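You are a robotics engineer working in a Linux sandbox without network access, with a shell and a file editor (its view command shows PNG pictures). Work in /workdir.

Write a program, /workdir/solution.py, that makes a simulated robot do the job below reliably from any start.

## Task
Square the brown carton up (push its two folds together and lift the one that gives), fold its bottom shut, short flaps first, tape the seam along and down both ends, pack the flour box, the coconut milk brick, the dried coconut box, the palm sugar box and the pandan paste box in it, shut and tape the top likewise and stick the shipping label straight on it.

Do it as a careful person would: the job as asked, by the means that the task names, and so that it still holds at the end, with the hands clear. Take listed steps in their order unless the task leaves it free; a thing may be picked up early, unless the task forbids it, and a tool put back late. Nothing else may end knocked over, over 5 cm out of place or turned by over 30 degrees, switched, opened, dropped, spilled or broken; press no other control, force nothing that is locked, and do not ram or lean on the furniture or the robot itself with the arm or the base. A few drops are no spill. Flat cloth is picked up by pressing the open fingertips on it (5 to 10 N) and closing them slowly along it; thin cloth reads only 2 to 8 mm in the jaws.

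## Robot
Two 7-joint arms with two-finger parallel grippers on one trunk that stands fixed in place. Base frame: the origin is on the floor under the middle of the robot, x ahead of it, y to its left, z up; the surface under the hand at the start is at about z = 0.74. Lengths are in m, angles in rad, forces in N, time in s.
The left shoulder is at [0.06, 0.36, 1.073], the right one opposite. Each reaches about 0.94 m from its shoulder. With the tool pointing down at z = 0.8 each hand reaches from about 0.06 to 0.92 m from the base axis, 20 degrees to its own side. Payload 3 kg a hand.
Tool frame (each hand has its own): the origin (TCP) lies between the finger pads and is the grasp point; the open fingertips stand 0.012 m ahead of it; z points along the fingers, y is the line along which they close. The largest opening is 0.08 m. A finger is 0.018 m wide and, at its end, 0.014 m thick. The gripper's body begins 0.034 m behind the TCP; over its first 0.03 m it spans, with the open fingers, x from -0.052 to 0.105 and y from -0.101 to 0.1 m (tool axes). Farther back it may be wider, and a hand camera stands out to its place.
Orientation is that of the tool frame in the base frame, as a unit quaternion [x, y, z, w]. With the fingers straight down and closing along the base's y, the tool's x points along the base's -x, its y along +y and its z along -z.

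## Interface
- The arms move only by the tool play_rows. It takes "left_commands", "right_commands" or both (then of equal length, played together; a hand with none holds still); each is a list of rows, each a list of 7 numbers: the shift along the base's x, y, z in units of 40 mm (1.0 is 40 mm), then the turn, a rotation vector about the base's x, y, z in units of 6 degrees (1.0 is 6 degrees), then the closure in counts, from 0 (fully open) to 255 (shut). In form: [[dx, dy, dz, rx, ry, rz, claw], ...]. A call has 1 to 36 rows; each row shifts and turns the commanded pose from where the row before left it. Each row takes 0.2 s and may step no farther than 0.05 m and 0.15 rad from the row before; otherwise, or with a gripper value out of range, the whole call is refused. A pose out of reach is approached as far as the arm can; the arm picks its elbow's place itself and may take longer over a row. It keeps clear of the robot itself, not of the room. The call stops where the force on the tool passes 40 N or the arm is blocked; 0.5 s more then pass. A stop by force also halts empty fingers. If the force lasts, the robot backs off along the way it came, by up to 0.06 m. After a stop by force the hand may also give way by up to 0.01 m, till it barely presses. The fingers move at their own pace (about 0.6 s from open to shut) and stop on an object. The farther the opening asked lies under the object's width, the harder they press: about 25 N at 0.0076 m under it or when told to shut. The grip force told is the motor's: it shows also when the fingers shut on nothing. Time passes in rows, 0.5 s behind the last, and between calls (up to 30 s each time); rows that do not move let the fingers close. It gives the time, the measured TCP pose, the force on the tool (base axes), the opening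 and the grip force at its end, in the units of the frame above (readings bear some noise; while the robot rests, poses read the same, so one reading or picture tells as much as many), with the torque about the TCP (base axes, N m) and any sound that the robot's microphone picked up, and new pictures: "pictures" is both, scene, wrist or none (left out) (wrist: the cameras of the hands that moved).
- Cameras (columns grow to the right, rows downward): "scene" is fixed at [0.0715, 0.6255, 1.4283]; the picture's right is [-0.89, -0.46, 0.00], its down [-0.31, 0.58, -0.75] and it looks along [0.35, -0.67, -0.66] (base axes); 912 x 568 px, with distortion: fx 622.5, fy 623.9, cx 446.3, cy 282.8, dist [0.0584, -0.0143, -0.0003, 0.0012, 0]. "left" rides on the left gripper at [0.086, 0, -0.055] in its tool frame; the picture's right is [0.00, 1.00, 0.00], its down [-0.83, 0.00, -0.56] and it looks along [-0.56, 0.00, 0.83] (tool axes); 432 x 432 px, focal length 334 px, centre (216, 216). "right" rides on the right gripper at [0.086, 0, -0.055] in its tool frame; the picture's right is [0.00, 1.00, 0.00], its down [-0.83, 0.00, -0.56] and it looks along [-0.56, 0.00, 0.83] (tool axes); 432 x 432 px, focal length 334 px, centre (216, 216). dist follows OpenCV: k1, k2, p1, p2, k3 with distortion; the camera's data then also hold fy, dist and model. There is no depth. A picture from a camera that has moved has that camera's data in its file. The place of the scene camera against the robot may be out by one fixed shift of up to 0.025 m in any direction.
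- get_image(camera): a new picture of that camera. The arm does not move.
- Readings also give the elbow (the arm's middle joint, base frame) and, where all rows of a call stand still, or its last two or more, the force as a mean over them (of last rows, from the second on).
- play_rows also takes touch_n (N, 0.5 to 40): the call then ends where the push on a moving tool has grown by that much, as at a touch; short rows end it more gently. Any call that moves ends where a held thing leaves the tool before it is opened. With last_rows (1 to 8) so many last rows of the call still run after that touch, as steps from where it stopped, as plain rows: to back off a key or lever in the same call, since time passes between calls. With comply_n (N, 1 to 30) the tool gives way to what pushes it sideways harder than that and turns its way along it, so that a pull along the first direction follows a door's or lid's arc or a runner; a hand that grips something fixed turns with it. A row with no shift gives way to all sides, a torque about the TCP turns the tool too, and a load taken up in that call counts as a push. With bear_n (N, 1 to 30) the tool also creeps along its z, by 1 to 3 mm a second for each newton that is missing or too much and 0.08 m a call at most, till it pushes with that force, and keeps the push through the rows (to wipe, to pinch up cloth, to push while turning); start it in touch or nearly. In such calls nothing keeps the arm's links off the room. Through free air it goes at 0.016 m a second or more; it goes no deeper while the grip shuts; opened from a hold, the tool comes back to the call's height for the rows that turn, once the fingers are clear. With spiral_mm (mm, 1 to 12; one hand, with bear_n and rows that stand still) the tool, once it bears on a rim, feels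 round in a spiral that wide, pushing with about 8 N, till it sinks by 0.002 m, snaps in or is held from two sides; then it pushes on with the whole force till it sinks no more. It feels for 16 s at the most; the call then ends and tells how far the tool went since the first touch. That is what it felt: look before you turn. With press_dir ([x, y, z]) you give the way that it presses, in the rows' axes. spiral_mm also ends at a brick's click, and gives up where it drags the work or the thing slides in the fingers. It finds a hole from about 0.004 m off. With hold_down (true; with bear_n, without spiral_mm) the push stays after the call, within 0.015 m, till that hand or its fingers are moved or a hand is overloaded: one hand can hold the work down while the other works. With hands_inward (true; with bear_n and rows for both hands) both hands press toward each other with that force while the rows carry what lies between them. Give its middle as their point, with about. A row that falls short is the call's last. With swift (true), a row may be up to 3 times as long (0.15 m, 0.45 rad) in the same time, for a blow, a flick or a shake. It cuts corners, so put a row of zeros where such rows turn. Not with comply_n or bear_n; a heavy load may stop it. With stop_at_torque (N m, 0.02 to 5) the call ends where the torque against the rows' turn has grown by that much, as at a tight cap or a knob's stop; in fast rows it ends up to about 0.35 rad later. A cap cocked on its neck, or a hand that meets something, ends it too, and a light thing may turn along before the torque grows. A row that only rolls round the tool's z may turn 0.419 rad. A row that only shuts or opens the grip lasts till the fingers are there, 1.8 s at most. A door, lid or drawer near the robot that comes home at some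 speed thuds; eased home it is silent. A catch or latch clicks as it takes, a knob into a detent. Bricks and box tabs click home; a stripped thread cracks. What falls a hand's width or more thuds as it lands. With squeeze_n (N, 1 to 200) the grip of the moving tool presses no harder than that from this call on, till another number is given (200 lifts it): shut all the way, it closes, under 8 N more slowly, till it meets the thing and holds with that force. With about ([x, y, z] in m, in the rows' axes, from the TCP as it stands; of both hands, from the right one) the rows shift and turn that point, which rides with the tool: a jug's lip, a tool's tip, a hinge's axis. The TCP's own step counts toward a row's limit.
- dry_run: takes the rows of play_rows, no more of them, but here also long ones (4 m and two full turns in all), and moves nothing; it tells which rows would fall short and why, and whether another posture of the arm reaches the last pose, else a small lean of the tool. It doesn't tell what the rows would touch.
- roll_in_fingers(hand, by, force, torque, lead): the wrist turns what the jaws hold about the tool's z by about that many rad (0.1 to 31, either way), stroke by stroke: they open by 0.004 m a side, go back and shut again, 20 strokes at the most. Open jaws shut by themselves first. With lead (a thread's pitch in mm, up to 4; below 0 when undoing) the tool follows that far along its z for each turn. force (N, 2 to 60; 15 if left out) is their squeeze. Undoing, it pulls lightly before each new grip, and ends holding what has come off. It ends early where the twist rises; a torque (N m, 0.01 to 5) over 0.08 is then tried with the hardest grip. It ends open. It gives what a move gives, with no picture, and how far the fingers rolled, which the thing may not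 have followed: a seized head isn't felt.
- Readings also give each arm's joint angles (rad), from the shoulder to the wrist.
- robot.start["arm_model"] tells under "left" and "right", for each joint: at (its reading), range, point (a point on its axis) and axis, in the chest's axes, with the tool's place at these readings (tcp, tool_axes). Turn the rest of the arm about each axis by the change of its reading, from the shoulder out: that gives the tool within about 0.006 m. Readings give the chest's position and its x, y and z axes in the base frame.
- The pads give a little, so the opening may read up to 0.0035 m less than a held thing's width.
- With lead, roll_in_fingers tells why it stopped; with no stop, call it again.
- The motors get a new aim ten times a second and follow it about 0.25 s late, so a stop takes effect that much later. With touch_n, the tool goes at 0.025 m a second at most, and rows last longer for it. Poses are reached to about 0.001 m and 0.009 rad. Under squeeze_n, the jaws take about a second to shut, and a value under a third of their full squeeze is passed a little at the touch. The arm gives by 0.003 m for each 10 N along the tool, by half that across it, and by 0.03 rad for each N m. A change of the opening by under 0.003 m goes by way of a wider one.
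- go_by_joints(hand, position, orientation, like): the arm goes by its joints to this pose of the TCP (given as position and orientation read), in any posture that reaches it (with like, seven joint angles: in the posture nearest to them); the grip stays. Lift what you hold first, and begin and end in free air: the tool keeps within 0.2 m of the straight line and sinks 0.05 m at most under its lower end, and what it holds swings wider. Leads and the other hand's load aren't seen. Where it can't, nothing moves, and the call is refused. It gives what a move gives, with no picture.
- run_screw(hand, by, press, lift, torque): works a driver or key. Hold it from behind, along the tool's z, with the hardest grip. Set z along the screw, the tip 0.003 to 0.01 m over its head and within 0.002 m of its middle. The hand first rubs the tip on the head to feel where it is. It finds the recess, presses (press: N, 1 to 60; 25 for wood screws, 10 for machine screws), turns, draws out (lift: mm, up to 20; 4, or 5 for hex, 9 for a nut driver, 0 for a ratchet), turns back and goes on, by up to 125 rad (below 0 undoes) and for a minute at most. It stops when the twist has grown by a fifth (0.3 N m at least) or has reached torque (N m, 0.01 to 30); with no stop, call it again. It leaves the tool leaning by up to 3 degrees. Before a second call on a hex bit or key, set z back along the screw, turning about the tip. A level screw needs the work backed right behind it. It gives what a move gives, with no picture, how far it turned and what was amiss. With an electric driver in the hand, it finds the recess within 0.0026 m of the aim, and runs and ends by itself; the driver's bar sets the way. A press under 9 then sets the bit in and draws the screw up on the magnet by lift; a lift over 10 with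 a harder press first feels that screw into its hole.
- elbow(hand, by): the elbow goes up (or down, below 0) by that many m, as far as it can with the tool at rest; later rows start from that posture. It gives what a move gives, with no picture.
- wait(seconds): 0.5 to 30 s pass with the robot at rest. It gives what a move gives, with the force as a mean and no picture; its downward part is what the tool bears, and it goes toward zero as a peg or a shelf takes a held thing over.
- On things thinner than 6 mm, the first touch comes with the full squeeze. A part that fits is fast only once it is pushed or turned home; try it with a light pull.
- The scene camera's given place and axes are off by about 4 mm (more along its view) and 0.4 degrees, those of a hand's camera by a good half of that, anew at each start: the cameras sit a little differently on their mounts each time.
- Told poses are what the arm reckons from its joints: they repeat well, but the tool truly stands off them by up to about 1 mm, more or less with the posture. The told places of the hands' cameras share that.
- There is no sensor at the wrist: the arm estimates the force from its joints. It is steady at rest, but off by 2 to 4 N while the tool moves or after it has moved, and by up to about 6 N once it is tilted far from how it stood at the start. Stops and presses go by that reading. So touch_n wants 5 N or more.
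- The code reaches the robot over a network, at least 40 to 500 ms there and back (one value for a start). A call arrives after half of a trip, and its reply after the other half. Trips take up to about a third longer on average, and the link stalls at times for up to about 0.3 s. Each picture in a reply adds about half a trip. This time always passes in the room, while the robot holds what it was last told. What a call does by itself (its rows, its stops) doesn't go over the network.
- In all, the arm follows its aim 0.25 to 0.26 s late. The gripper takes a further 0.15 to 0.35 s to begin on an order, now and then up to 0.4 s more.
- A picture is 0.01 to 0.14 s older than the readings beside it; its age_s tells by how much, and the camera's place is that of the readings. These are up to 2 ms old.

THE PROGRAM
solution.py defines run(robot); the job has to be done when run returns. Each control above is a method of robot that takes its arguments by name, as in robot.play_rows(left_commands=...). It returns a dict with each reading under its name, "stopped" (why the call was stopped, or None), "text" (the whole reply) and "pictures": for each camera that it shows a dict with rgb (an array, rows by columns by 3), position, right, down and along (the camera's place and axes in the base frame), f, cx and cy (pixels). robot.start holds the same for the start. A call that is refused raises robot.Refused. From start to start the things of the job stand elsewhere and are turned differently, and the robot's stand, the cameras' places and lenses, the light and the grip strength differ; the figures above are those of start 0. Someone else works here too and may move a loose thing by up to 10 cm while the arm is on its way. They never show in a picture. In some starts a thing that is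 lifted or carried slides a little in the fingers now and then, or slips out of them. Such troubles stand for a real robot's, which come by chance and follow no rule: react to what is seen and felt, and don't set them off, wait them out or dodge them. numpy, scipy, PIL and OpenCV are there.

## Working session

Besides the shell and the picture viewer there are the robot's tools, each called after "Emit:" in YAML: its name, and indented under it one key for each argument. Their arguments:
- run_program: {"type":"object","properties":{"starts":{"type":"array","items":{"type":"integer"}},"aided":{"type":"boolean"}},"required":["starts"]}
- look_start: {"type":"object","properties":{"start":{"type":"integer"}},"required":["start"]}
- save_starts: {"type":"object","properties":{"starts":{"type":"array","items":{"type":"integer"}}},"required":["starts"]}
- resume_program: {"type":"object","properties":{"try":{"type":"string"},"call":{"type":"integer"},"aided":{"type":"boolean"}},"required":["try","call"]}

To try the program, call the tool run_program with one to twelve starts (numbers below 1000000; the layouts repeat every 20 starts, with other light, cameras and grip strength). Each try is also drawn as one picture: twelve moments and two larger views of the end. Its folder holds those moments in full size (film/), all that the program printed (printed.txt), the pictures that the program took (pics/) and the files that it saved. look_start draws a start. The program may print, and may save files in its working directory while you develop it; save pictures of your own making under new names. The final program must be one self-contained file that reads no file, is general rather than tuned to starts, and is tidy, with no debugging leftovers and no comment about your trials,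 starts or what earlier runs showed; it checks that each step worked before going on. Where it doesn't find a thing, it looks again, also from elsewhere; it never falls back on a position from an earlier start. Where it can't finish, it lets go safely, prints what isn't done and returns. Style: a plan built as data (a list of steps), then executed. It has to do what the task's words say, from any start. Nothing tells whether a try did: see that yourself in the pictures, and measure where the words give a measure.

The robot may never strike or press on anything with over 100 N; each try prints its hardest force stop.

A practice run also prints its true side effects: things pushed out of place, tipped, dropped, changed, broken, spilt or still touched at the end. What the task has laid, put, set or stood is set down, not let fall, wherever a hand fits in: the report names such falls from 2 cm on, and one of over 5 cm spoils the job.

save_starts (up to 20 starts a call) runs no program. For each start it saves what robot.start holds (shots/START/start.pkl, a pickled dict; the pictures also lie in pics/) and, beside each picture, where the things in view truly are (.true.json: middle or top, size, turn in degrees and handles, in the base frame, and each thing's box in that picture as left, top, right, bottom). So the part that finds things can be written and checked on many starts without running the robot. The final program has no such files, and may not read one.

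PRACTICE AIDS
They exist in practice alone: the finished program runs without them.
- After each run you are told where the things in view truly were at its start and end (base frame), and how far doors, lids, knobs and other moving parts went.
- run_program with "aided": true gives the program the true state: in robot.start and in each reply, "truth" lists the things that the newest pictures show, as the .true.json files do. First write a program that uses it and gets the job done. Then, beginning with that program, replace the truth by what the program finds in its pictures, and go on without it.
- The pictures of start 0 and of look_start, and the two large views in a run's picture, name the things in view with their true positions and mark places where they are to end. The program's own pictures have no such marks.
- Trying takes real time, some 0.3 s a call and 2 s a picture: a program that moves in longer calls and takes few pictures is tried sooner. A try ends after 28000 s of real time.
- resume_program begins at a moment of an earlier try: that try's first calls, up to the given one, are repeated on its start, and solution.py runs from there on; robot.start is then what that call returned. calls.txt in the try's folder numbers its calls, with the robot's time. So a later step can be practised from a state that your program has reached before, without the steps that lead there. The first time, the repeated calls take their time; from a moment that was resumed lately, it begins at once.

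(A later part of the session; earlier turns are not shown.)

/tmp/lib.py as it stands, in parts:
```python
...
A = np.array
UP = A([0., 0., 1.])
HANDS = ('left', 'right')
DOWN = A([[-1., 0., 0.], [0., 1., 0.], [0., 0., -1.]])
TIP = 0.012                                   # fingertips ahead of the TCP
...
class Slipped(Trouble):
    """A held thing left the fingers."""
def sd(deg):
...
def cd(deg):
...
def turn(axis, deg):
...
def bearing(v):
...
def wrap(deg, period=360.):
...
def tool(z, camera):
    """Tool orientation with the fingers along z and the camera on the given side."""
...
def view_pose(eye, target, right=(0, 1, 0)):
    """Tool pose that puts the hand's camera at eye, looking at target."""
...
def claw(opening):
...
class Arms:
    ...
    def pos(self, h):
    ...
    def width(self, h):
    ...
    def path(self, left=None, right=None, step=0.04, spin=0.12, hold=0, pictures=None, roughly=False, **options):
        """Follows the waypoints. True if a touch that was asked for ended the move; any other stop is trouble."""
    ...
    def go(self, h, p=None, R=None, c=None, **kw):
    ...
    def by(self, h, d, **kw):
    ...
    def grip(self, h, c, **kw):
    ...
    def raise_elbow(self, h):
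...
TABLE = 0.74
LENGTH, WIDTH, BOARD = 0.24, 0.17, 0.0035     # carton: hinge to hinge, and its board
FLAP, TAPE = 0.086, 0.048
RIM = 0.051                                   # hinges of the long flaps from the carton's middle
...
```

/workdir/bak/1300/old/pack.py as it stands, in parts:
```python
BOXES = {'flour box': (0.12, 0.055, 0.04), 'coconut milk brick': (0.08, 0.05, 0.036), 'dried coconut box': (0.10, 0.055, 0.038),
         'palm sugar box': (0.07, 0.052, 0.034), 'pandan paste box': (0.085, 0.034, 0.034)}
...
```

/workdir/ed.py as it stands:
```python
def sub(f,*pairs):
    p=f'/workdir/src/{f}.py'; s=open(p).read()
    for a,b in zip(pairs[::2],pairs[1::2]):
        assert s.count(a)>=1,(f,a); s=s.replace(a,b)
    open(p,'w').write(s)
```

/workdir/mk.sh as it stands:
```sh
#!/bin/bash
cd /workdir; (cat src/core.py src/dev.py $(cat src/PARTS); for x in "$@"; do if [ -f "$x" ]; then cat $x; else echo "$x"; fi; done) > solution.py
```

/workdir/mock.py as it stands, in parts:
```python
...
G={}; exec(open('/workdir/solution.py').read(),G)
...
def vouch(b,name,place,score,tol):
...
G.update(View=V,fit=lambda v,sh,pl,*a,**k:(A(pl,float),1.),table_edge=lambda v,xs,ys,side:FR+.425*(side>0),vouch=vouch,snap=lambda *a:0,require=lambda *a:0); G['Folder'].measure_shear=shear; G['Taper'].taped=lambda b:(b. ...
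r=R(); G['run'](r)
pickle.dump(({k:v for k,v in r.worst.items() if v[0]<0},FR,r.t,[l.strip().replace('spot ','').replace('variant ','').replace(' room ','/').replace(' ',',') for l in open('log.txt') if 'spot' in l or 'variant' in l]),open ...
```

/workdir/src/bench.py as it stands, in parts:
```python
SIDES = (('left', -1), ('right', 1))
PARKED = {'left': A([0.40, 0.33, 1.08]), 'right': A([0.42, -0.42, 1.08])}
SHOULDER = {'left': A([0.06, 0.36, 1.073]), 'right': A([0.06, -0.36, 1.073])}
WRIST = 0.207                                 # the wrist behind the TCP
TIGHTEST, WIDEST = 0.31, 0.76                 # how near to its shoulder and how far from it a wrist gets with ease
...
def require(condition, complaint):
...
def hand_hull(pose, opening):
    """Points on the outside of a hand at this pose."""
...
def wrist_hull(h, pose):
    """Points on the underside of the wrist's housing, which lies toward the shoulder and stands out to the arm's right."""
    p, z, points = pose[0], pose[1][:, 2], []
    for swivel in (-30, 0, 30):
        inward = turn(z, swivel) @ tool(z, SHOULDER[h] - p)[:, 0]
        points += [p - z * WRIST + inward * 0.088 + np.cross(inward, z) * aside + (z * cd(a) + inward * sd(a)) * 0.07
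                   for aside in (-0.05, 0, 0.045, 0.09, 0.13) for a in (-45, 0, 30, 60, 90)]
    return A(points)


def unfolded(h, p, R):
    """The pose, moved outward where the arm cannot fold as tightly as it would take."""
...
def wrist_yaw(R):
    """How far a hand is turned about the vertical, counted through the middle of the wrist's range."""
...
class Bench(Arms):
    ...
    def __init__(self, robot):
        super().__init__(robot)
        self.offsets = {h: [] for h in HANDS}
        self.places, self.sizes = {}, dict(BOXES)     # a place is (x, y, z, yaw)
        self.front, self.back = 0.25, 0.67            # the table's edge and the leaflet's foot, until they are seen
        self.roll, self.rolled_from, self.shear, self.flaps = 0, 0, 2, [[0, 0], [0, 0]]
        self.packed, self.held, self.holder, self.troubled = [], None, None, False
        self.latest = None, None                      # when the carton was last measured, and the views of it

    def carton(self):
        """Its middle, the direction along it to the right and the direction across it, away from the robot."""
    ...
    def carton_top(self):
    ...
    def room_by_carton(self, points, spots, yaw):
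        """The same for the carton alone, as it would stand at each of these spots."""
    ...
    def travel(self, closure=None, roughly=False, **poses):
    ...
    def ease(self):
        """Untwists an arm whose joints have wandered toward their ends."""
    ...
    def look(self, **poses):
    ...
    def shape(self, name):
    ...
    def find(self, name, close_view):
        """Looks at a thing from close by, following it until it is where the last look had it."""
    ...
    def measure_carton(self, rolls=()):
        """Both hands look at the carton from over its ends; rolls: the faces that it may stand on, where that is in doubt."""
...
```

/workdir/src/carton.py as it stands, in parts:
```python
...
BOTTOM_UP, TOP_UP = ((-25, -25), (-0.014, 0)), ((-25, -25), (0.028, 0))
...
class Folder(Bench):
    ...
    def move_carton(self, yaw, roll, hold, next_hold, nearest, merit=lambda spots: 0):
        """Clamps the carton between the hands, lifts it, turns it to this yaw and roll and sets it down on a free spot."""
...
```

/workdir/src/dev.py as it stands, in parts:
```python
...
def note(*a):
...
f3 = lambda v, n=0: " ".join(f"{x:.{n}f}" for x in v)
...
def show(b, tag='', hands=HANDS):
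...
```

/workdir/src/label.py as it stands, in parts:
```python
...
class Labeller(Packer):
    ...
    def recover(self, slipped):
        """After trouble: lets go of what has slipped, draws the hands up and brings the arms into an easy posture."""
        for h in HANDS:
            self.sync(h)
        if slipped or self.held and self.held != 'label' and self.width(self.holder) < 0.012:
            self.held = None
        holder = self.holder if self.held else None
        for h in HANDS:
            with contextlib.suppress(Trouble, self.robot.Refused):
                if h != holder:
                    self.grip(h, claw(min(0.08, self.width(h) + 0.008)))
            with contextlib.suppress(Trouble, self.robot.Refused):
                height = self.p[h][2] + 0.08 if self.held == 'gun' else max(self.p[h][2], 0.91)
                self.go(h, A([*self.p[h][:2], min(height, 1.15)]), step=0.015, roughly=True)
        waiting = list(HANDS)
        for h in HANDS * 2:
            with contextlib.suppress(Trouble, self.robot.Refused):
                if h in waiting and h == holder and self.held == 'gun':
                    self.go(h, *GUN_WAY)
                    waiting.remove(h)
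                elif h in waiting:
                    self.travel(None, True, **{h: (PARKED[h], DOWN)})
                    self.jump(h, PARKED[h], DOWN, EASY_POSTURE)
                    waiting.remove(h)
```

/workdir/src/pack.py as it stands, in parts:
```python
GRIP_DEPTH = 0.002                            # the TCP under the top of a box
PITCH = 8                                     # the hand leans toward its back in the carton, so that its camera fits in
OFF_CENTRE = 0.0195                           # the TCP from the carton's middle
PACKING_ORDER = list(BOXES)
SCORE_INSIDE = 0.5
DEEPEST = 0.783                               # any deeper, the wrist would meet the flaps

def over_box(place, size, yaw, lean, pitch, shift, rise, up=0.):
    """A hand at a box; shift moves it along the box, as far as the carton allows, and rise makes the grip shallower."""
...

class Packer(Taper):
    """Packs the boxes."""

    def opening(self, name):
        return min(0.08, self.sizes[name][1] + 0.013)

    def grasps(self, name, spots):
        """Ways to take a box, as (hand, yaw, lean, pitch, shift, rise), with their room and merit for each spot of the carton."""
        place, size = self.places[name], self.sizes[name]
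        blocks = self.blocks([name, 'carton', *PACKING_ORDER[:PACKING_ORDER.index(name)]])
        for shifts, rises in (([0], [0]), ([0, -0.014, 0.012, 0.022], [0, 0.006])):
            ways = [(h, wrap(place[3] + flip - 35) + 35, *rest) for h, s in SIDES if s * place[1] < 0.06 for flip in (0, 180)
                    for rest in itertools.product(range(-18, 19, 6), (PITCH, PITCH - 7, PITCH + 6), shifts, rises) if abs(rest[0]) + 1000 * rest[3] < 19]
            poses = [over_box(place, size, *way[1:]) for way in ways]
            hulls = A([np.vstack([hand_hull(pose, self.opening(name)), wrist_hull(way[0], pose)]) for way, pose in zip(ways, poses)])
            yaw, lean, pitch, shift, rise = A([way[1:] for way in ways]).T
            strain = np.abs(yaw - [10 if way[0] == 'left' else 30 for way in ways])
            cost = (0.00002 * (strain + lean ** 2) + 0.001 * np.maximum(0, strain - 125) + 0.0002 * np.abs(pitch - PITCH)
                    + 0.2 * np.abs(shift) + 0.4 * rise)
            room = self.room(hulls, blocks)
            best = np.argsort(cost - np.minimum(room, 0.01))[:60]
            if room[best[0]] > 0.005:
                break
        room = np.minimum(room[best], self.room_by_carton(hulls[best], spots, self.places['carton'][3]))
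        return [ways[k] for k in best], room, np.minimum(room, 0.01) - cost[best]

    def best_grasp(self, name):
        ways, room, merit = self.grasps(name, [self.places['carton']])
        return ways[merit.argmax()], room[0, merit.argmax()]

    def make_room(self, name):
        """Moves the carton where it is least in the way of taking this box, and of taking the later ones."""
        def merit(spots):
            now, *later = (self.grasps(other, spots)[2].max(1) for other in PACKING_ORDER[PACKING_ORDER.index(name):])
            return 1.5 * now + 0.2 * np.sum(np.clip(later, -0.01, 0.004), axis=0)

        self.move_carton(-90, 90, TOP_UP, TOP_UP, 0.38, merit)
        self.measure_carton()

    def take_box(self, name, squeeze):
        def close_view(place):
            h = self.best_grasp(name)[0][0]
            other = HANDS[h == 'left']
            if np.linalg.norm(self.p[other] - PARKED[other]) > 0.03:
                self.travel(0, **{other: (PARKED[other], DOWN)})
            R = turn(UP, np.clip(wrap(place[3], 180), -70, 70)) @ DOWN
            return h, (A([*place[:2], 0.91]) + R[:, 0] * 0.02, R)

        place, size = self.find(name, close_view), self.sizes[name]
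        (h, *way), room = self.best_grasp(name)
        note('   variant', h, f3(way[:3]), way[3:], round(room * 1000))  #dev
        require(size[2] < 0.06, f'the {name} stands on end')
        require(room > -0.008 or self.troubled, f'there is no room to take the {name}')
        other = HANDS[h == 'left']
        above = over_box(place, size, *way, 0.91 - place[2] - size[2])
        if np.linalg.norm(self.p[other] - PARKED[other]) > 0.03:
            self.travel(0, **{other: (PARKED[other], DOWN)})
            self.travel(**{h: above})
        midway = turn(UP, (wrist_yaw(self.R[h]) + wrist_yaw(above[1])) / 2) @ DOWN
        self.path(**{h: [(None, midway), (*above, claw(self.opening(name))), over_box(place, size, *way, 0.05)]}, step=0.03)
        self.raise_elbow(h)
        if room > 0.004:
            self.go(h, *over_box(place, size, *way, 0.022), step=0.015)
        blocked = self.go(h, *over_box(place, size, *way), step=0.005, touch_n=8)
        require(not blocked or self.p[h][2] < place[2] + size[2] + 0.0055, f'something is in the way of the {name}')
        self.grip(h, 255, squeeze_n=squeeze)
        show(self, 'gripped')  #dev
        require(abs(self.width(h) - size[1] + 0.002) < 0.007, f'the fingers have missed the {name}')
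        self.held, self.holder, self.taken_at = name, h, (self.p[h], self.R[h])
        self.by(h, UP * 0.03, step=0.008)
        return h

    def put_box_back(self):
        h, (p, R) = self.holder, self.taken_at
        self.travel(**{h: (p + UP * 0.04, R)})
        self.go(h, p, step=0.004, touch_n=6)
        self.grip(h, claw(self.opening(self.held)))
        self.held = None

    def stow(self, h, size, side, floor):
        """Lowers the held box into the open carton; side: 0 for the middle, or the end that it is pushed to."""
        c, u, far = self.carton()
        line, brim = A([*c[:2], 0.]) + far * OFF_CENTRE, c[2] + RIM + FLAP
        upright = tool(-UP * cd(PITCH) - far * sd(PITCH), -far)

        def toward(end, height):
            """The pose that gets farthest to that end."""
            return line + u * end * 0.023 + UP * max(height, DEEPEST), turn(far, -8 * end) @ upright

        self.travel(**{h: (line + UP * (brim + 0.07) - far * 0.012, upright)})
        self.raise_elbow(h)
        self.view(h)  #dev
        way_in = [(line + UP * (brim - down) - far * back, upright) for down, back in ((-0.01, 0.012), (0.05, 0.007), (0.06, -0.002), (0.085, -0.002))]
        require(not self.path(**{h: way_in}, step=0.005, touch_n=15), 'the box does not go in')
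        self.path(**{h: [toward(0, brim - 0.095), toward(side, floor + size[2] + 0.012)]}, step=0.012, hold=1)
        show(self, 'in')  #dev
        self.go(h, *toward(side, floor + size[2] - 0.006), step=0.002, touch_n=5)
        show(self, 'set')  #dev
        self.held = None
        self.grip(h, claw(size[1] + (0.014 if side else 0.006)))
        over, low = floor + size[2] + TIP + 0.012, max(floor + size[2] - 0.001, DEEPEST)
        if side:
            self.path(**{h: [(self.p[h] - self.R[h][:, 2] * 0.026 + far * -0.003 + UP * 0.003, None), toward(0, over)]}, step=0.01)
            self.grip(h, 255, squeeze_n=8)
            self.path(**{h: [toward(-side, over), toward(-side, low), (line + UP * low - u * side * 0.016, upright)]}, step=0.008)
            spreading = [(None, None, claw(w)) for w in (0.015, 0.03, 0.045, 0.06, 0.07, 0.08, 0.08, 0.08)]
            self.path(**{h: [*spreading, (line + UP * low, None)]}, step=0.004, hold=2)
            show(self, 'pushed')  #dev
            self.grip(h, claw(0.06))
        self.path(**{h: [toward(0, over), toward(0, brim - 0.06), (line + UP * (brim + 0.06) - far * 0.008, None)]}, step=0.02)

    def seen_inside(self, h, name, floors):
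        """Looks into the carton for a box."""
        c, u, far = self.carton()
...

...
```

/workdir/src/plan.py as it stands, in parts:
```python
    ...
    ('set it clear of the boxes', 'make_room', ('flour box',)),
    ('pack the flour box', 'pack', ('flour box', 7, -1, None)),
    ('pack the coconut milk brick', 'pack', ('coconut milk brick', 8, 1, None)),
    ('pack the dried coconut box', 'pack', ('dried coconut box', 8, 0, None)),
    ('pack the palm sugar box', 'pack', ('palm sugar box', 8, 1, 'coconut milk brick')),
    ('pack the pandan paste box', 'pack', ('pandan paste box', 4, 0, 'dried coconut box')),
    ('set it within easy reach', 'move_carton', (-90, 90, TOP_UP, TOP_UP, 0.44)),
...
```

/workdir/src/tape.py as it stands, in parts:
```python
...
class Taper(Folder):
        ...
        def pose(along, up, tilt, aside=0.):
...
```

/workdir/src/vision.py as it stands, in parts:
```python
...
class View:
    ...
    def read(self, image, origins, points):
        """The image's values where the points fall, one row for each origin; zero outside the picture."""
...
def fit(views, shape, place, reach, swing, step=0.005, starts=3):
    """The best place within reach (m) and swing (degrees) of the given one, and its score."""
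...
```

```bash
cd /workdir; cp -r src bak/1250; python3 - <<'EOF'
from ed import sub
sub('bench', '''    """Points on the underside of the wrist's housing, which lies toward the shoulder and stands out to the arm's right."""
    p, z, points = pose[0], pose[1][:, 2], []
    for swivel in (-30, 0, 30):
        inward = turn(z, swivel) @ tool(z, SHOULDER[h] - p)[:, 0]
        points += [p - z * WRIST + inward * 0.088 + np.cross(inward, z) * aside + (z * cd(a) + inward * sd(a)) * 0.07
''', '''    """Points on the underside of the wrist's housing, which lies toward the shoulder and stands out toward the other arm."""
    p, z, points = pose[0], pose[1][:, 2], []
    for swivel in (-20, 0, 20):
        inward = turn(z, swivel) @ tool(z, SHOULDER[h] - p)[:, 0]
        across = np.cross(inward, z) * np.sign(SHOULDER[h][1])
        points += [p - z * WRIST + inward * 0.088 + across * aside + (z * cd(a) + inward * sd(a)) * 0.06
''',
"self.packed, self.held, self.holder, self.troubled = [], None, None, False", """self.held, self.holder, self.troubled = None, None, False
        self.let_go_at = None                         # where the hand was when a box last left it
        self.packed = {}                              # for each box in the carton: from and to along its length, and the height of its top""")
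s=open('src/pack.py').read()
head=s[:s.index('class Packer')]
head=head.replace("SCORE_INSIDE = 0.5\n","SURELY_INSIDE, MAYBE_INSIDE = 0.75, 0.45       # scores of a box seen in the carton\nSET_AT, PUSHED_TO = 0.031, 0.082              # a box for an end is set down and then pushed this far from the middle\n")
body='''class Packer(Taper):
    """Packs the boxes."""

    def opening(self, name):
        return min(0.08, self.sizes[name][1] + 0.013)

    def grasps(self, name, spots):
        """Ways to take a box, as (hand, yaw, lean, pitch, shift, rise), with their room and merit for each spot of the carton."""
        place, size = self.places[name], self.sizes[name]
        blocks = self.blocks([name, 'carton', *PACKING_ORDER[:PACKING_ORDER.index(name)]])
        for shifts, rises in (([0], [0]), ([0, -0.014, 0.012, 0.022], [0, 0.006])):
            ways = [(h, wrap(place[3] + flip - 35) + 35, *rest) for h, s in SIDES if s * place[1] < 0.06 for flip in (0, 180)
                    for rest in itertools.product(range(-18, 19, 6), (PITCH, PITCH - 7, PITCH + 6), shifts, rises) if abs(rest[0]) + 1000 * rest[3] < 19]
            poses = [over_box(place, size, *way[1:]) for way in ways]
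            hulls = A([np.vstack([hand_hull(pose, self.opening(name)), wrist_hull(way[0], pose)]) for way, pose in zip(ways, poses)])
            yaw, lean, pitch, shift, rise = A([way[1:] for way in ways]).T
            strain = np.abs(yaw - [10 if way[0] == 'left' else 30 for way in ways])
            reach = A([np.linalg.norm(p - R[:, 2] * WRIST - SHOULDER[way[0]]) for way, (p, R) in zip(ways, poses)])
            cost = (0.00002 * (strain + lean ** 2) + 0.001 * np.maximum(0, strain - 125) + 0.0002 * np.abs(pitch - PITCH)
                    + 0.2 * np.abs(shift) + 0.4 * rise + 0.5 * np.maximum(0, reach - WIDEST) + 0.1 * np.maximum(0, TIGHTEST - reach))
            room = self.room(hulls, blocks)
            best = np.argsort(cost - np.minimum(room, 0.01))[:60]
            if room[best[0]] > 0.005:
                break
        room = np.minimum(room[best], self.room_by_carton(hulls[best], spots, self.places['carton'][3]))
        return [ways[k] for k in best], room, np.minimum(room, 0.01) - cost[best]

    def best_grasp(self, name):
        ways, room, merit = self.grasps(name, [self.places['carton']])
        return ways[merit.argmax()], room[0, merit.argmax()]

    def make_room(self, name):
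        """Moves the carton where it is least in the way of taking this box, and of taking the later ones."""
        def merit(spots):
            now, *later = (self.grasps(other, spots)[2].max(1) for other in PACKING_ORDER[PACKING_ORDER.index(name):])
            return 1.5 * now + 0.2 * np.sum(np.clip(later, -0.01, 0.004), axis=0)

        self.move_carton(-90, 90, TOP_UP, TOP_UP, 0.38, merit)
        self.measure_carton()

    def make_way_for(self, h):
        other = HANDS[h == 'left']
        if np.linalg.norm(self.p[other] - PARKED[other]) > 0.03:
            self.travel(0, **{other: (PARKED[other], DOWN)})

    def beside_carton(self, point):
        """How far a point lies outside the carton's walls, seen from above."""
        c, u, far = self.carton()
        return max(abs((point[:3] - c) @ u) - LENGTH / 2, abs((point[:3] - c) @ far) - WIDTH / 2)

    def find_box(self, name):
        def close_view(place):
            h = self.best_grasp(name)[0][0]
            self.make_way_for(h)
            R = turn(UP, np.clip(wrap(place[3], 180), -70, 70)) @ DOWN
            return h, (A([*place[:2], 0.91 if self.beside_carton(place) > 0.075 else 0.955]) + R[:, 0] * 0.02, R)

        self.places[name][2] = TABLE
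        return self.find(name, close_view)

    def close_on(self, h, name, pose, squeeze):
        """Comes down round a box with open fingers and grips it."""
        size = self.sizes[name]
        blocked = self.go(h, *pose, step=0.005, touch_n=8)
        require(not blocked or self.p[h][2] < self.places[name][2] + size[2] + 0.0055, f'something is in the way of the {name}')
        self.grip(h, 255, squeeze_n=squeeze)
        show(self, 'gripped')  #dev
        require(-0.009 < self.width(h) - size[1] < 0.012, f'the fingers have missed the {name}')
        self.held, self.holder, self.taken_at = name, h, (self.p[h], self.R[h])

    def take_box(self, name, squeeze):
        if self.best_grasp(name)[1] < 0.001 or abs(self.places['carton'][3] + 90) > 8:
            self.make_room(name)
        place, size = self.find_box(name), self.sizes[name]
        (h, *way), room = self.best_grasp(name)
        note('   variant', h, f3(way[:3]), way[3:], round(room * 1000))  #dev
        require(size[2] < 0.06, f'the {name} stands on end')
        require(room > -0.008 or self.troubled, f'there is no room to take the {name}')
        self.make_way_for(h)
        self.ease()
        above = over_box(place, size, *way, np.clip(self.p[h][2], 0.91, 0.955) - place[2] - size[2])
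        if np.linalg.norm(self.p[h] - above[0]) > 0.08:
            self.travel(**{h: above})
        midway = turn(UP, (wrist_yaw(self.R[h]) + wrist_yaw(above[1])) / 2) @ DOWN
        self.path(**{h: [(None, midway), (*unfolded(h, *above), claw(self.opening(name))), over_box(place, size, *way, 0.05)]}, step=0.03)
        self.raise_elbow(h)
        if room > 0.004:
            self.go(h, *over_box(place, size, *way, 0.022), step=0.015)
        self.close_on(h, name, over_box(place, size, *way), squeeze)
        self.path(**{h: [(self.p[h] + UP * 0.035, None), unfolded(h, self.p[h] + UP * 0.075, self.R[h])]}, step=0.008)
        return h

    def put_box_back(self):
        h, (p, R) = self.holder, self.taken_at
        self.travel(**{h: (p + UP * 0.04, R)})
        self.go(h, p, step=0.004, touch_n=6)
        self.grip(h, claw(self.opening(self.held)))
        self.held, self.let_go_at = None, self.pos(h)

    def inside(self, end, height, back=0.):
        """A hand in the open carton; end runs from -1 to 1 as far as it gets along the carton."""
        c, u, far = self.carton()
        R = turn(far, -8 * end) @ tool(-UP * cd(PITCH) - far * sd(PITCH), -far)
        return A([*c[:2], max(height, DEEPEST)]) + far * (OFF_CENTRE - back) + u * end * 0.023, R

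    def floor(self, name, side):
        """The height at which a box comes to rest in the middle (side 0) or on its way to an end."""
        half = self.sizes[name][1] / 2 - 0.004
        low, high = sorted((side * SET_AT, side * PUSHED_TO))
        return max([TABLE + BOARD * (1 + abs(side)), *(top for start, end, top in self.packed.values() if start < high + half and end > low - half)])

    def reach_in(self, h, closure=None):
        brim = self.carton()[0][2] + RIM + FLAP
        self.travel(closure, **{h: self.inside(0, brim + 0.07, 0.012)})
        self.raise_elbow(h)
        way_in = [self.inside(0, brim - down, back) for down, back in ((-0.01, 0.012), (0.05, 0.007), (0.06, -0.002), (0.085, -0.002))]
        require(not self.path(**{h: way_in}, step=0.005, touch_n=15), 'the hand does not go into the carton')
        self.go(h, *self.inside(0, brim - 0.09), step=0.012)

    def draw_out(self, h):
        brim = self.carton()[0][2] + RIM + FLAP
        way_out = [self.inside(0, self.p[h][2] + 0.02), self.inside(0, max(self.p[h][2] + 0.02, brim - 0.06)), self.inside(0, brim + 0.06, 0.008)]
        self.path(**{h: way_out}, step=0.02)

    def set_down(self, h, name, side):
        size = self.sizes[name]
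        top = self.floor(name, side) + size[2]
        self.go(h, *self.inside(side, top + 0.012), step=0.012, hold=1)
        show(self, 'in')  #dev
        self.go(h, *self.inside(side, top - 0.006), step=0.002, touch_n=5)
        show(self, 'set')  #dev
        self.held, self.let_go_at = None, self.pos(h)
        self.grip(h, claw(size[1] + (0.014 if side else 0.006)))
        if side:
            self.go(h, self.p[h] - self.R[h][:, 2] * 0.026 + (UP - self.carton()[2]) * 0.003, step=0.01)
            self.push_aside(h, top, side)

    def push_aside(self, h, top, side):
        """The shut fingers come down behind a box and push it to the end of the carton as they open."""
        self.go(h, *self.inside(0, top + TIP + 0.012), step=0.01)
        self.grip(h, 255, squeeze_n=8)
        at, upright = self.inside(0, top - 0.001)
        behind = at - self.carton()[1] * side * 0.016, upright
        self.path(**{h: [self.inside(-side, top + TIP + 0.012), self.inside(-side, top - 0.001), behind]}, step=0.008)
        spreading = [(None, None, claw(w)) for w in (0.015, 0.03, 0.045, 0.06, 0.07, 0.08, 0.08, 0.08)]
        self.path(**{h: [*spreading, (at, None)]}, step=0.004, hold=2)
        show(self, 'pushed')  #dev
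        self.grip(h, claw(0.06))

    def look_inside(self, h, name):
        """Where in the carton a box matches best, on its floor or on another box, and how well."""
        c, u, far = self.carton()
        views = self.look(**{h: view_pose(c - far * 0.05 + UP * 0.38, c, -u)})
        if np.linalg.norm(fit(views, self.shape('carton'), self.places['carton'], 0.04, 6, 0.005, 1)[0][:2] - c[:2]) > 0.009:
            self.measure_carton()
            c, u, far = self.carton()
        floors = {round(self.floor(name, side), 2): self.floor(name, side) for side in (0, -1, 1)}.values()
        found = [fit(views, self.shape(name), [*c[:2], floor, bearing(far)], 0.1, 90, 0.006) for floor in floors]
        place, score = max(found, key=lambda f: f[1] * (self.beside_carton(f[0]) < 0))
        vouch(self, name, place, score, 1)  #dev
        return place, score * (self.beside_carton(place) < 0)

    def fell_inside(self, name):
        """After trouble: finds the box again, and tells whether it lies in the carton."""
        place, score, at = None, 0, self.let_go_at
        if at is not None and self.beside_carton(at) < 0.05:
            place, score = self.look_inside('right', name)
            if score > (MAYBE_INSIDE if self.beside_carton(at) < 0 and at[2] < self.carton_top() else SURELY_INSIDE):
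                self.places[name] = place
                return True
        if at is not None:
            self.places[name][:2] = at[:2]
        try:
            if self.beside_carton(self.find_box(name)) > 0:
                self.let_go_at = None
                return False
        except Trouble:
            if score <= MAYBE_INSIDE:
                raise
        self.places[name] = place if score > MAYBE_INSIDE else self.look_inside('right', name)[0]
        return True

    def rearrange(self, name, squeeze, side):
        """Brings a box that has fallen into the carton to its place, as far as the fingers get at it."""
        c, u, far = self.carton()
        place, size = self.places[name], self.sizes[name]
        along, askew, top = (place[:3] - c) @ u, abs(wrap(place[3] - bearing(far), 180)), place[2] + size[2]
        within_fingers = abs(along) < 0.04 and (side or abs(along) > 0.012 or askew > 8)
        if askew > 28 or not within_fingers and not (side and abs(along) < PUSHED_TO - 0.012):
            return
        self.make_way_for('right')
        self.reach_in('right', 0)
        if within_fingers:
            end = np.clip(along / 0.023, -1, 1)
            self.go('right', *self.inside(end, top + TIP + 0.008), step=0.012)
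            self.close_on('right', name, self.inside(end, top - GRIP_DEPTH), squeeze)
            self.by('right', UP * 0.012, step=0.004)
            self.set_down('right', name, side)
        else:
            self.push_aside('right', top, int(np.sign(along)))
        self.draw_out('right')
        self.places[name] = self.look_inside('right', name)[0]

    def pack(self, name, squeeze, at_an_end):
        if self.held:
            self.put_box_back()
        if self.troubled or not self.packed:
            self.measure_carton()
        side = min((-1, 1, 0), key=lambda side: self.floor(name, side) + 0.03 * (bool(side) != at_an_end))
        if self.troubled and self.fell_inside(name):
            if not self.rearranged:
                self.rearranged = True
                self.rearrange(name, squeeze, side)
        else:
            h = self.take_box(name, squeeze)
            self.reach_in(h)
            self.set_down(h, name, side)
            self.draw_out(h)
            self.places[name], score = self.look_inside(h, name)
            require(score > MAYBE_INSIDE, f'the {name} is not to be seen in the carton')
        c, u, _ = self.carton()
        place, size = self.places[name], self.sizes[name]
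        along, half = (place[:3] - c) @ u, np.abs(u @ turn(UP, place[3]))[:2] @ size[:2] / 2
        self.packed[name] = along - half, along + half, place[2] + size[2]
        self.let_go_at, self.rearranged = None, False
'''
body=body.replace('''    """Packs the boxes."""
''','''    """Packs the boxes."""

    rearranged = False                        # whether the fingers have been after the present box in the carton
''')
open('src/pack.py','w').write(head+body)
sub('plan', "('flour box', 7, -1, None)", "('flour box', 14, True)", "('coconut milk brick', 8, 1, None)", "('coconut milk brick', 12, True)",
"('dried coconut box', 8, 0, None)", "('dried coconut box', 12, False)", "('palm sugar box', 8, 1, 'coconut milk brick')", "('palm sugar box', 12, True)",
"('pandan paste box', 4, 0, 'dried coconut box')", "('pandan paste box', 6, False)")
sub('label', """        if slipped or self.held and self.held != 'label' and self.width(self.holder) < 0.012:
            self.held = None
""", """        if self.held and (slipped or self.held != 'label' and self.width(self.holder) < 0.012):
            self.held, self.let_go_at = None, self.pos(self.holder) if self.held in BOXES else None
""")
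EOF
cat rooms.py | head -30
```

```text
exec(open('/workdir/ld.py').read())
LS=pickle.load(open('/workdir/layouts.pk','rb'))
for n in range(20):
    Lay=LS[n]; b=Packer.__new__(Packer); b.sizes=dict(BOXES); b.packed=[]; b.roll=90; b.flaps=[[90,90],[0,0]]; b.shear=90
    FR=round((Lay['wooden pusher']['centre'][0]-.203)*20)/20 if 'wooden pusher' in Lay else .3; b.front=FR; b.back=FR+.425
    tr=lambda k,d:A([*Lay[k]['centre'][:2],.74,Lay[k]['yaw']]) if k in Lay else A(d,float)
    b.places={k:tr(k,[3,3,.74,0]) for k in BOXES}; b.places['label']=tr('shipping label',0)+[0,0,0,90]; b.places['carton']=A([-3,-3,.74,-90]); b.places['gun']=A([3,-3,.74,0])
    b.places['pusher']=tr('wooden pusher',[3,3,.74,0]); o=f'{n}:'
    for k in BOXES:
        if k not in Lay: o+=' ?'; continue
        way,room=b.best_grasp(k); pz=''
        if 0:
            d=distance(hand_hull(over_box(b.places[k],BOXES[k],*way[1:]),b.opening(k)),tr('wooden pusher',0),(0,0),.068,.058,.082)
            pz=f' P{d*1000:.0f}' if d<.006 else ''
        o+=f" |{way[0][0]}{way[1]:.0f}"+(f",{way[2]},{way[3]},{way[4]*1000:.0f},{way[5]*1000:.0f}" if way[2:]!=(0,8,0,0) else '')+f" r{min(room*1000,99):.0f}{pz}"
    print(o)
    if n in (3,15,13) and len(sys.argv)>1:
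        k={3:'coconut milk brick'}.get(n,'pandan paste box'); way,room=b.best_grasp(k)
        print({q[:6]:f3(v[:2]*1000)+f' {v[3]:.0f}' for q,v in b.places.items() if abs(v[0])<2})
        pose=over_box(b.places[k],BOXES[k],*way[1:]); H=np.vstack([hand_hull(pose,b.opening(k)),wrist_hull(way[0],pose)])
        for bl in b.blocks([k,'carton']):
            d=distance(H[:,None],*bl)
            if d.min()<.008: print('   ',f3(bl[0][:2]*1000),bl[2:],round(d.min()*1000),f3((H[d.argmin()]-pose[0])@pose[1]*1000))
```

```bash
cd /workdir; python3 - <<'EOF'
from ed import sub
sub('pack', """        if self.held:
            self.put_box_back()
        if self.troubled or not self.packed:
            self.measure_carton()
""", """        if self.held and self.beside_carton(self.taken_at[0]) > 0:
            self.put_box_back()
        if not self.held and (self.troubled or not self.packed):
            self.measure_carton()
""", "if self.troubled and self.fell_inside(name):", "if self.troubled and not self.held and self.fell_inside(name):",
"            h = self.take_box(name, squeeze)\n", "            h = self.holder if self.held else self.take_box(name, squeeze)\n",
"""        brim = self.carton()[0][2] + RIM + FLAP
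        way_out = [self.inside(0, self.p[h][2] + 0.02), self.inside(0, max(self.p[h][2] + 0.02, brim - 0.06)), self.inside(0, brim + 0.06, 0.008)]
        self.path(**{h: way_out}, step=0.02)""", """        brim, clear = self.carton()[0][2] + RIM + FLAP, self.p[h][2] + 0.025
        self.path(**{h: [self.inside(0, clear), self.inside(0, max(clear, brim - 0.06)), self.inside(0, brim + 0.06, 0.008)]}, step=0.02)""")
s=open('mock.py').read()
s=s.replace("r=R(); G['run'](r)", "G['Taper'].roller_offset=lambda b,w:0.\nr=R(); G['run'](r)")
open('mock.py','w').write(s)
s=open('rooms.py').read().replace("b.packed=[]","b.packed={}"); open('rooms.py','w').write(s)
EOF
cat > exp/drop.py <<'EOF'
_START = int(re.findall(r'start(\d+)', os.getcwd())[-1]) if 'start' in os.getcwd() else -1
_DROPS = {20 + 7: {12: 'deep', 13: 'tilted', 15: 'deep'}, 20 + 4: {12: 'above', 14: 'deep', 16: 'table'}}.get(_START, {})
def _drop(b, h):
    _DROPS.pop(STEP[0]); note('   INJECTED DROP'); b.grip(h, 0); raise Slipped('injected')
_reach_in, _set_down = Packer.reach_in, Packer.set_down
def reach_in(b, h, closure=None):
    if b.held and _DROPS.get(STEP[0]) == 'table':
        b.by(h, UP * 0.08); _drop(b, h)
    if b.held and _DROPS.get(STEP[0]) == 'above':
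        b.travel(**{h: b.inside(0, 1.0, 0.012)}); _drop(b, h)
    _reach_in(b, h, closure)
    if b.held and _DROPS.get(STEP[0]) == 'deep': _drop(b, h)
def set_down(b, h, name, side):
    if _DROPS.get(STEP[0]) == 'tilted':
        b.go(h, *b.inside(side, b.p[h][2] - 0.02), step=0.012); _drop(b, h)
    _set_down(b, h, name, side)
Packer.reach_in, Packer.set_down = reach_in, set_down
EOF
./mk.sh "ATTEMPTS=4; TRUST=1; LIMIT[:]=[800,2300]" exp/drop.py; python3 rooms.py; ./mk20 0 6 8 11 12 14
```

```text
0: |l-4 r16 |l-34 r35 |r99 r25 |r88 r11 |l89 r41
1: |l25 r36 |l54 r28 |r116,6,14,0,0 r9 |r1 r27 |l-13,-12,8,0,0 r11
2: |l-7 r24 |l-1 r45 |l-109,-12,14,0,0 r10 |r75,18,1,-14,0 r4 |l-59,-12,8,0,0 r11
3: |l-96 r44 |l12,-12,8,0,6 r-3 |l-92,-12,8,0,0 r7 |r107,12,8,0,0 r15 |l42,12,1,-14,6 r9
4: |l20 r51 |l-14 r38 |l68,6,8,0,0 r14 |r2 r56 |l29,0,1,0,0 r8
5: |l-13 r28 |l97 r23 |l-92,-12,8,0,0 r7 |r72,18,1,0,0 r6 |l0,-12,8,0,0 r11
6: |l-7 r25 |l44,-6,8,0,0 r23 |l-92,-12,8,0,0 r7 |r93,18,8,0,0 r14 |l31 r31
7: |l-6 r21 |l-33,-12,8,0,0 r12 |r81,12,8,0,0 r11 |r86,12,8,0,0 r11 |l-15,-12,8,0,0 r14
8: |l-65,-12,8,0,0 r12 |l30 r70 |r88,18,8,0,0 r14 |r93,18,8,0,0 r14 |l-15,-12,8,12,0 r3
9: |l108,12,8,0,6 r8 |l-74 r78 |r95,6,8,0,0 r17 |r108,18,14,0,0 r9 |l-15,-18,8,0,0 r10
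10: |l-1 r38 |l-61 r79 |r86 r37 |r85 r19 |l100,6,14,0,0 r11
11: |l-1 r21 |l3 r50 |r86,12,8,0,0 r9 |r8 r26 |l60,12,8,0,0 r12
12: |l115,6,8,0,0 r13 |l80 r11 |r72 r39 |r-43 r26 |l86 r17
13: |l-23 r38 |l32 r34 |l96,18,8,0,0 r8 |r24 r24 |l-115,-12,8,22,0 r5
14: |l2 r44 |l8 r41 |l-10 r32 |l9 r64 |l-71,-12,8,0,0 r9
15: |l31 r36 |l84 r46 |l98 r28 |r92,12,8,0,0 r8 |l89,6,8,22,0 r3
16: |l8 r34 |l46 r68 |r76,12,8,0,0 r10 |r18 r27 ?
17: |l-13 r42 |l39 r39 |r99 r13 |r100 r24 |l-90,-12,8,0,0 r10
18: |l75 r16 |l-65 r79 |r91,18,8,0,0 r9 |r79,6,8,0,0 r14 |l15 r32
19: |l-13 r48 |l82 r33 |r98,12,8,0,0 r12 |r92,18,8,0,0 r-2 |l116,12,14,12,0 r11
0 r survey shelf @745 0:9 6:9 
6 l move_cart j5 @1022 0:21 
7 r put_gun_b j4 @1153 0:6 
7 r run_tape j7 @1222 6:204 8:172 11:188 12:169 
8 l move_cart j5 @1005 0:7 
12 l reach_in j7 @1422 12:43 
13 l close_on j4 @1372 6:10 
13 l close_on things @1372 14:11 
13 l ease j6 @706 6:278 
13 l find_box j4 @1367 0:72 6:122 
13 l take_box j4 @1393,1396,1398 0:5 6:48 
14 r close_on things @1372,1374 11:7 
20 l move_cart j6 @1022 0:155 6:170 11:186 12:162 
21 r put_gun_b j4 @1153 0:9 
21 r run_tape j7 @1222 14:208 
22 l measure_c j6 @806 0:721 
22 l stick_lab j4 @1613 0:11 
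22 l take_labe j6 @1558 6:152 
```

Emit:
run_program:
  starts: [6,11,12,14,16,17,18,8,10,15,27,24]
  aided: true

```text
start 6: the program ran to its end; ended at 1705 s after 570 calls; force stops 2, the hardest at 40 N; side effects: none; picture: runs/071_start6/film.png
truly, at the start (base frame, m): flour box middle [0.414, 0.133, 0.76], turned 173.0 degrees; brown carton inside top [0.388, -0.05, 0.828], turned -90.0 degrees; coconut milk brick middle [0.299, 0.288, 0.758], turned 44.0 degrees; dried coconut box middle [0.621, -0.005, 0.759], turned -92.0 degrees; palm sugar box middle [0.621, -0.245, 0.757], turned -87.0 degrees; pandan paste box middle [0.406, 0.226, 0.757], turned 31.0 degrees; shipping label middle [0.553, 0.24, 0.815], turned -90.0 degrees; brown carton back top flap middle [0.527, -0.22, 0.752], turned to 0.0 degrees (shut 90.0, open 0.0); brown carton right top flap middle [0.523, -0.255, 0.745], turned to -0.0 degrees (shut 90.0, open 0.0); carton leaflet middle [0.782, -0.135, 0.873], turned -90.0 degrees; brown carton back wall middle [0.433, -0.22, 0.752], turned to 178.0 degrees (shut 90.0, open 0.0); brown carton right wall middle [0.433, -0.255, 0.745], turned to 2.0 degrees (shut 90.0, open 0.0); label feeder middle [0.579, 0.24, 0.777], turned -90.0 degrees; wooden pusher middle [0.453, 0.375, 0.781], turned -90.0 degrees; red tape gun middle [0.462, -0.476, 0.769], turned 10.0 degrees; brown carton front top flap middle [0.527, -0.05, 0.742], turned to 0.0 degrees (shut 90.0, open 0.0)
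truly, at the end (base frame, m): brown carton middle [0.498, -0.063, 0.792], turned -46.0 degrees; flour box middle [0.39, -0.039, 0.767], turned -136.0 degrees; shipping label middle [0.473, -0.099, 0.845], turned -136.0 degrees; brown carton back top flap middle [0.404, -0.153, 0.843], turned to 89.9 degrees (shut 90.0, open 0.0); brown carton right top flap middle [0.49, -0.18, 0.839], turned to 89.9 degrees (shut 90.0, open 0.0); brown carton back wall middle [0.373, -0.183, 0.792], turned to 90.1 degrees (shut 90.0, open 0.0); brown carton right wall middle [0.519, -0.211, 0.792], turned to 89.9 degrees (shut 90.0, open 0.0); brown carton front top flap middle [0.467, -0.093, 0.843], turned to 90.2 degrees (shut 90.0, open 0.0); red tape gun middle [0.462, -0.475, 0.769], turned 11.0 degrees; brown carton left top flap middle [0.381, -0.066, 0.839], turned to 89.9 degrees (shut 90.0, open 0.0); wooden pusher middle [0.453, 0.375, 0.781], turned -90.0 degrees; brown carton back bottom flap middle [0.404, -0.153, 0.742], turned to 90.0 degrees (shut 90.0, open 0.0); crank handle middle [0.341, 0.426, 0.753], turned 0.0 degrees; label feeder middle [0.578, 0.24, 0.777], turned -90.0 degrees; brown carton left wall middle [0.351, -0.035, 0.792], turned to 89.9 degrees (shut 90.0, open 0.0); thumb nut middle [0.313, 0.523, 0.754], turned 90.0 degrees
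truly, parts that move: brown carton back top flap turns from 90 (shut) to 0 (open) degrees: 0 at the start, 0 to 90.3 on the way, 89.9 at the end; brown carton right top flap turns from 90 (shut) to 0 (open) degrees: -0 at the start, -0 to 103.9 on the way, 89.9 at the end; brown carton back wall turns from 90 (shut) to 0 (open) degrees: 178 at the start, 47.1 to 178 on the way, 90.1 at the end; brown carton right wall turns from 90 (shut) to 0 (open) degrees: 2 at the start, 2 to 132.9 on the way, 89.9 at the end; brown carton front top flap turns from 90 (shut) to 0 (open) degrees: 0 at the start, -0.8 to 90.3 on the way, 90.2 at the end; brown carton back bottom flap turns from 90 (shut) to 0 (open) degrees: 0 at the start, 0 to 90.3 on the way, 90 at the end; brown carton left wall turns from 90 (shut) to 0 (open) degrees: 2 at the start, 2 to 118.8 on the way, 89.9 at the end; brown carton front bottom flap turns from 90 (shut) to 0 (open) degrees: 0 at the start, 0 to 90.3 on the way, 90 at the end
pack the flour box: stopped in row 18 (left hand): the held thing left the tool
pack the flour box: stopped in row 7 (left hand): the force on the tool passed its limit at 40 N (the readings are from after the stop)
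tape the top: stopped in row 14 (right hand): the held thing left the tool
stick the label on: stopped in row 1 (left hand): the force on the tool passed its limit at 40 N (the readings are from after the stop)

start 11: the program ran to its end; ended at 481 s after 164 calls; force stops 0; side effects: none; picture: runs/071_start11/film.png
truly, at the start (base frame, m): flour box middle [0.471, 0.083, 0.76], turned 179.0 degrees; brown carton inside top [0.409, -0.099, 0.828], turned -82.0 degrees; coconut milk brick middle [0.412, 0.171, 0.758], turned -177.0 degrees; dried coconut box middle [0.667, -0.128, 0.759], turned 86.0 degrees; palm sugar box middle [0.673, -0.342, 0.757], turned -172.0 degrees; pandan paste box middle [0.545, 0.182, 0.757], turned -120.0 degrees; shipping label middle [0.694, 0.182, 0.815], turned -116.0 degrees; label feeder middle [0.717, 0.17, 0.777], turned -116.0 degrees; wooden pusher middle [0.503, 0.325, 0.781], turned -90.0 degrees; brown carton back wall middle [0.477, -0.261, 0.752], turned to 178.0 degrees (shut 90.0, open 0.0); brown carton back top flap middle [0.57, -0.248, 0.752], turned to 0.0 degrees (shut 90.0, open 0.0); brown carton right wall middle [0.482, -0.296, 0.745], turned to 2.0 degrees (shut 90.0, open 0.0); brown carton right top flap middle [0.571, -0.283, 0.745], turned to -0.0 degrees (shut 90.0, open 0.0); brown carton back bottom flap middle [0.384, -0.274, 0.752], turned to 0.0 degrees (shut 90.0, open 0.0); brown carton right bottom flap middle [0.393, -0.308, 0.745], turned to -0.0 degrees (shut 90.0, open 0.0); brown carton front top flap middle [0.546, -0.08, 0.742], turned to 0.0 degrees (shut 90.0, open 0.0)
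truly, at the end (base frame, m): brown carton middle [0.411, -0.177, 0.876], turned -49.0 degrees; flour box middle [0.47, 0.098, 0.76], turned -179.0 degrees; brown carton inside top [0.477, -0.121, 0.921], turned -49.0 degrees; dried coconut box middle [0.667, -0.128, 0.759], turned 86.0 degrees; palm sugar box middle [0.673, -0.342, 0.757], turned -172.0 degrees; pandan paste box middle [0.545, 0.182, 0.757], turned -120.0 degrees; brown carton front bottom flap middle [0.435, -0.156, 0.956], turned to 48.5 degrees (shut 90.0, open 0.0); brown carton right bottom flap middle [0.528, -0.18, 0.925], turned to 87.2 degrees (shut 90.0, open 0.0); brown carton right wall middle [0.556, -0.213, 0.876], turned to 90.0 degrees (shut 90.0, open 0.0); red tape gun middle [0.483, -0.521, 0.769], turned 8.0 degrees; brown carton back bottom flap middle [0.518, -0.085, 0.956], turned to 47.7 degrees (shut 90.0, open 0.0); brown carton front top flap middle [0.411, -0.177, 0.783], turned to 0.7 degrees (shut 90.0, open 0.0); brown carton right top flap middle [0.556, -0.213, 0.787], turned to 0.0 degrees (shut 90.0, open 0.0); brown carton left bottom flap middle [0.425, -0.061, 0.925], turned to 87.1 degrees (shut 90.0, open 0.0); brown carton left wall middle [0.397, -0.028, 0.876], turned to 90.0 degrees (shut 90.0, open 0.0); brown carton back wall middle [0.542, -0.064, 0.876], turned to 90.0 degrees (shut 90.0, open 0.0)
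truly, parts that move: brown carton back wall turns from 90 (shut) to 0 (open) degrees: 178 at the start, 47.1 to 178 on the way, 90 at the end; brown carton back top flap turns from 90 (shut) to 0 (open) degrees: 0 at the start, 0 to 5 on the way, 1.2 at the end; brown carton right wall turns from 90 (shut) to 0 (open) degrees: 2 at the start, 2 to 132.9 on the way, 90 at the end; brown carton right top flap turns from 90 (shut) to 0 (open) degrees: -0 at the start, -0 to -0 on the way, 0 at the end; brown carton back bottom flap turns from 90 (shut) to 0 (open) degrees: 0 at the start, 0 to 83.4 on the way, 47.7 at the end; brown carton right bottom flap turns from 90 (shut) to 0 (open) degrees: -0 at the start, -0 to 110.7 on the way, 87.2 at the end; brown carton front top flap turns from 90 (shut) to 0 (open) degrees: 0 at the start, 0 to 2.6 on the way, 0.7 at the end; brown carton left bottom flap turns from 90 (shut) to 0 (open) degrees: 0 at the start, 0 to 112.6 on the way, 87.1 at the end
tape the bottom: the right hand cannot get there
tape the bottom: the right hand cannot get there
tape the bottom: the right hand cannot get there
tape the bottom: stopped in row 14 (right hand): the held thing left the tool

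start 12: the program ran to its end; ended at 1266 s after 448 calls; force stops 4, the hardest at 40 N; side effects: none; picture: runs/071_start12/film.png
truly, at the start (base frame, m): brown carton middle [0.403, 0.055, 0.742], turned -80.0 degrees; flour box middle [0.529, 0.267, 0.76], turned 115.0 degrees; brown carton inside top [0.359, 0.047, 0.828], turned -80.0 degrees; coconut milk brick middle [0.356, 0.318, 0.758], turned -100.0 degrees; dried coconut box middle [0.612, 0.059, 0.759], turned -108.0 degrees; palm sugar box middle [0.642, -0.208, 0.757], turned 137.0 degrees; pandan paste box middle [0.433, 0.357, 0.757], turned -94.0 degrees; shipping label middle [0.669, 0.308, 0.815], turned -120.0 degrees; brown carton back top flap middle [0.525, -0.097, 0.752], turned to 0.0 degrees (shut 90.0, open 0.0); brown carton back wall middle [0.432, -0.113, 0.752], turned to 178.0 degrees (shut 90.0, open 0.0); wooden pusher middle [0.503, 0.425, 0.781], turned -90.0 degrees; brown carton back bottom flap middle [0.34, -0.129, 0.752], turned to 0.0 degrees (shut 90.0, open 0.0); brown carton front top flap middle [0.496, 0.071, 0.742], turned to 0.0 degrees (shut 90.0, open 0.0); brown carton left top flap middle [0.486, 0.104, 0.749], turned to 0.0 degrees (shut 90.0, open 0.0); brown carton left wall middle [0.397, 0.089, 0.749], turned to 2.0 degrees (shut 90.0, open 0.0); crank handle middle [0.39, 0.476, 0.753], turned 0.0 degrees
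truly, at the end (base frame, m): brown carton middle [0.536, -0.046, 0.792], turned -49.0 degrees; shipping label middle [0.669, 0.308, 0.815], turned -120.0 degrees; wooden pusher middle [0.503, 0.426, 0.781], turned -90.0 degrees; red tape gun middle [0.569, -0.401, 0.769], turned 10.0 degrees; crank handle middle [0.39, 0.476, 0.753], turned 0.0 degrees; brown carton right top flap middle [0.523, -0.163, 0.839], turned to 90.0 degrees (shut 90.0, open 0.0); brown carton back top flap middle [0.438, -0.133, 0.843], turned to 90.1 degrees (shut 90.0, open 0.0); brown carton back wall middle [0.406, -0.161, 0.792], turned to 90.1 degrees (shut 90.0, open 0.0); brown carton right wall middle [0.551, -0.195, 0.792], turned to 89.9 degrees (shut 90.0, open 0.0); red checked napkin middle [0.505, -0.664, 0.763], its own corners [[0.505, -0.569, 0.741], [0.605, -0.627, 0.741], [0.535, -0.714, 0.744], [0.415, -0.648, 0.741]], 19% lying open; label feeder middle [0.691, 0.295, 0.777], turned -120.0 degrees; brown carton front top flap middle [0.504, -0.075, 0.843], turned to 90.3 degrees (shut 90.0, open 0.0); brown carton left top flap middle [0.419, -0.045, 0.839], turned to 90.0 degrees (shut 90.0, open 0.0); brown carton left wall middle [0.39, -0.013, 0.792], turned to 89.9 degrees (shut 90.0, open 0.0)
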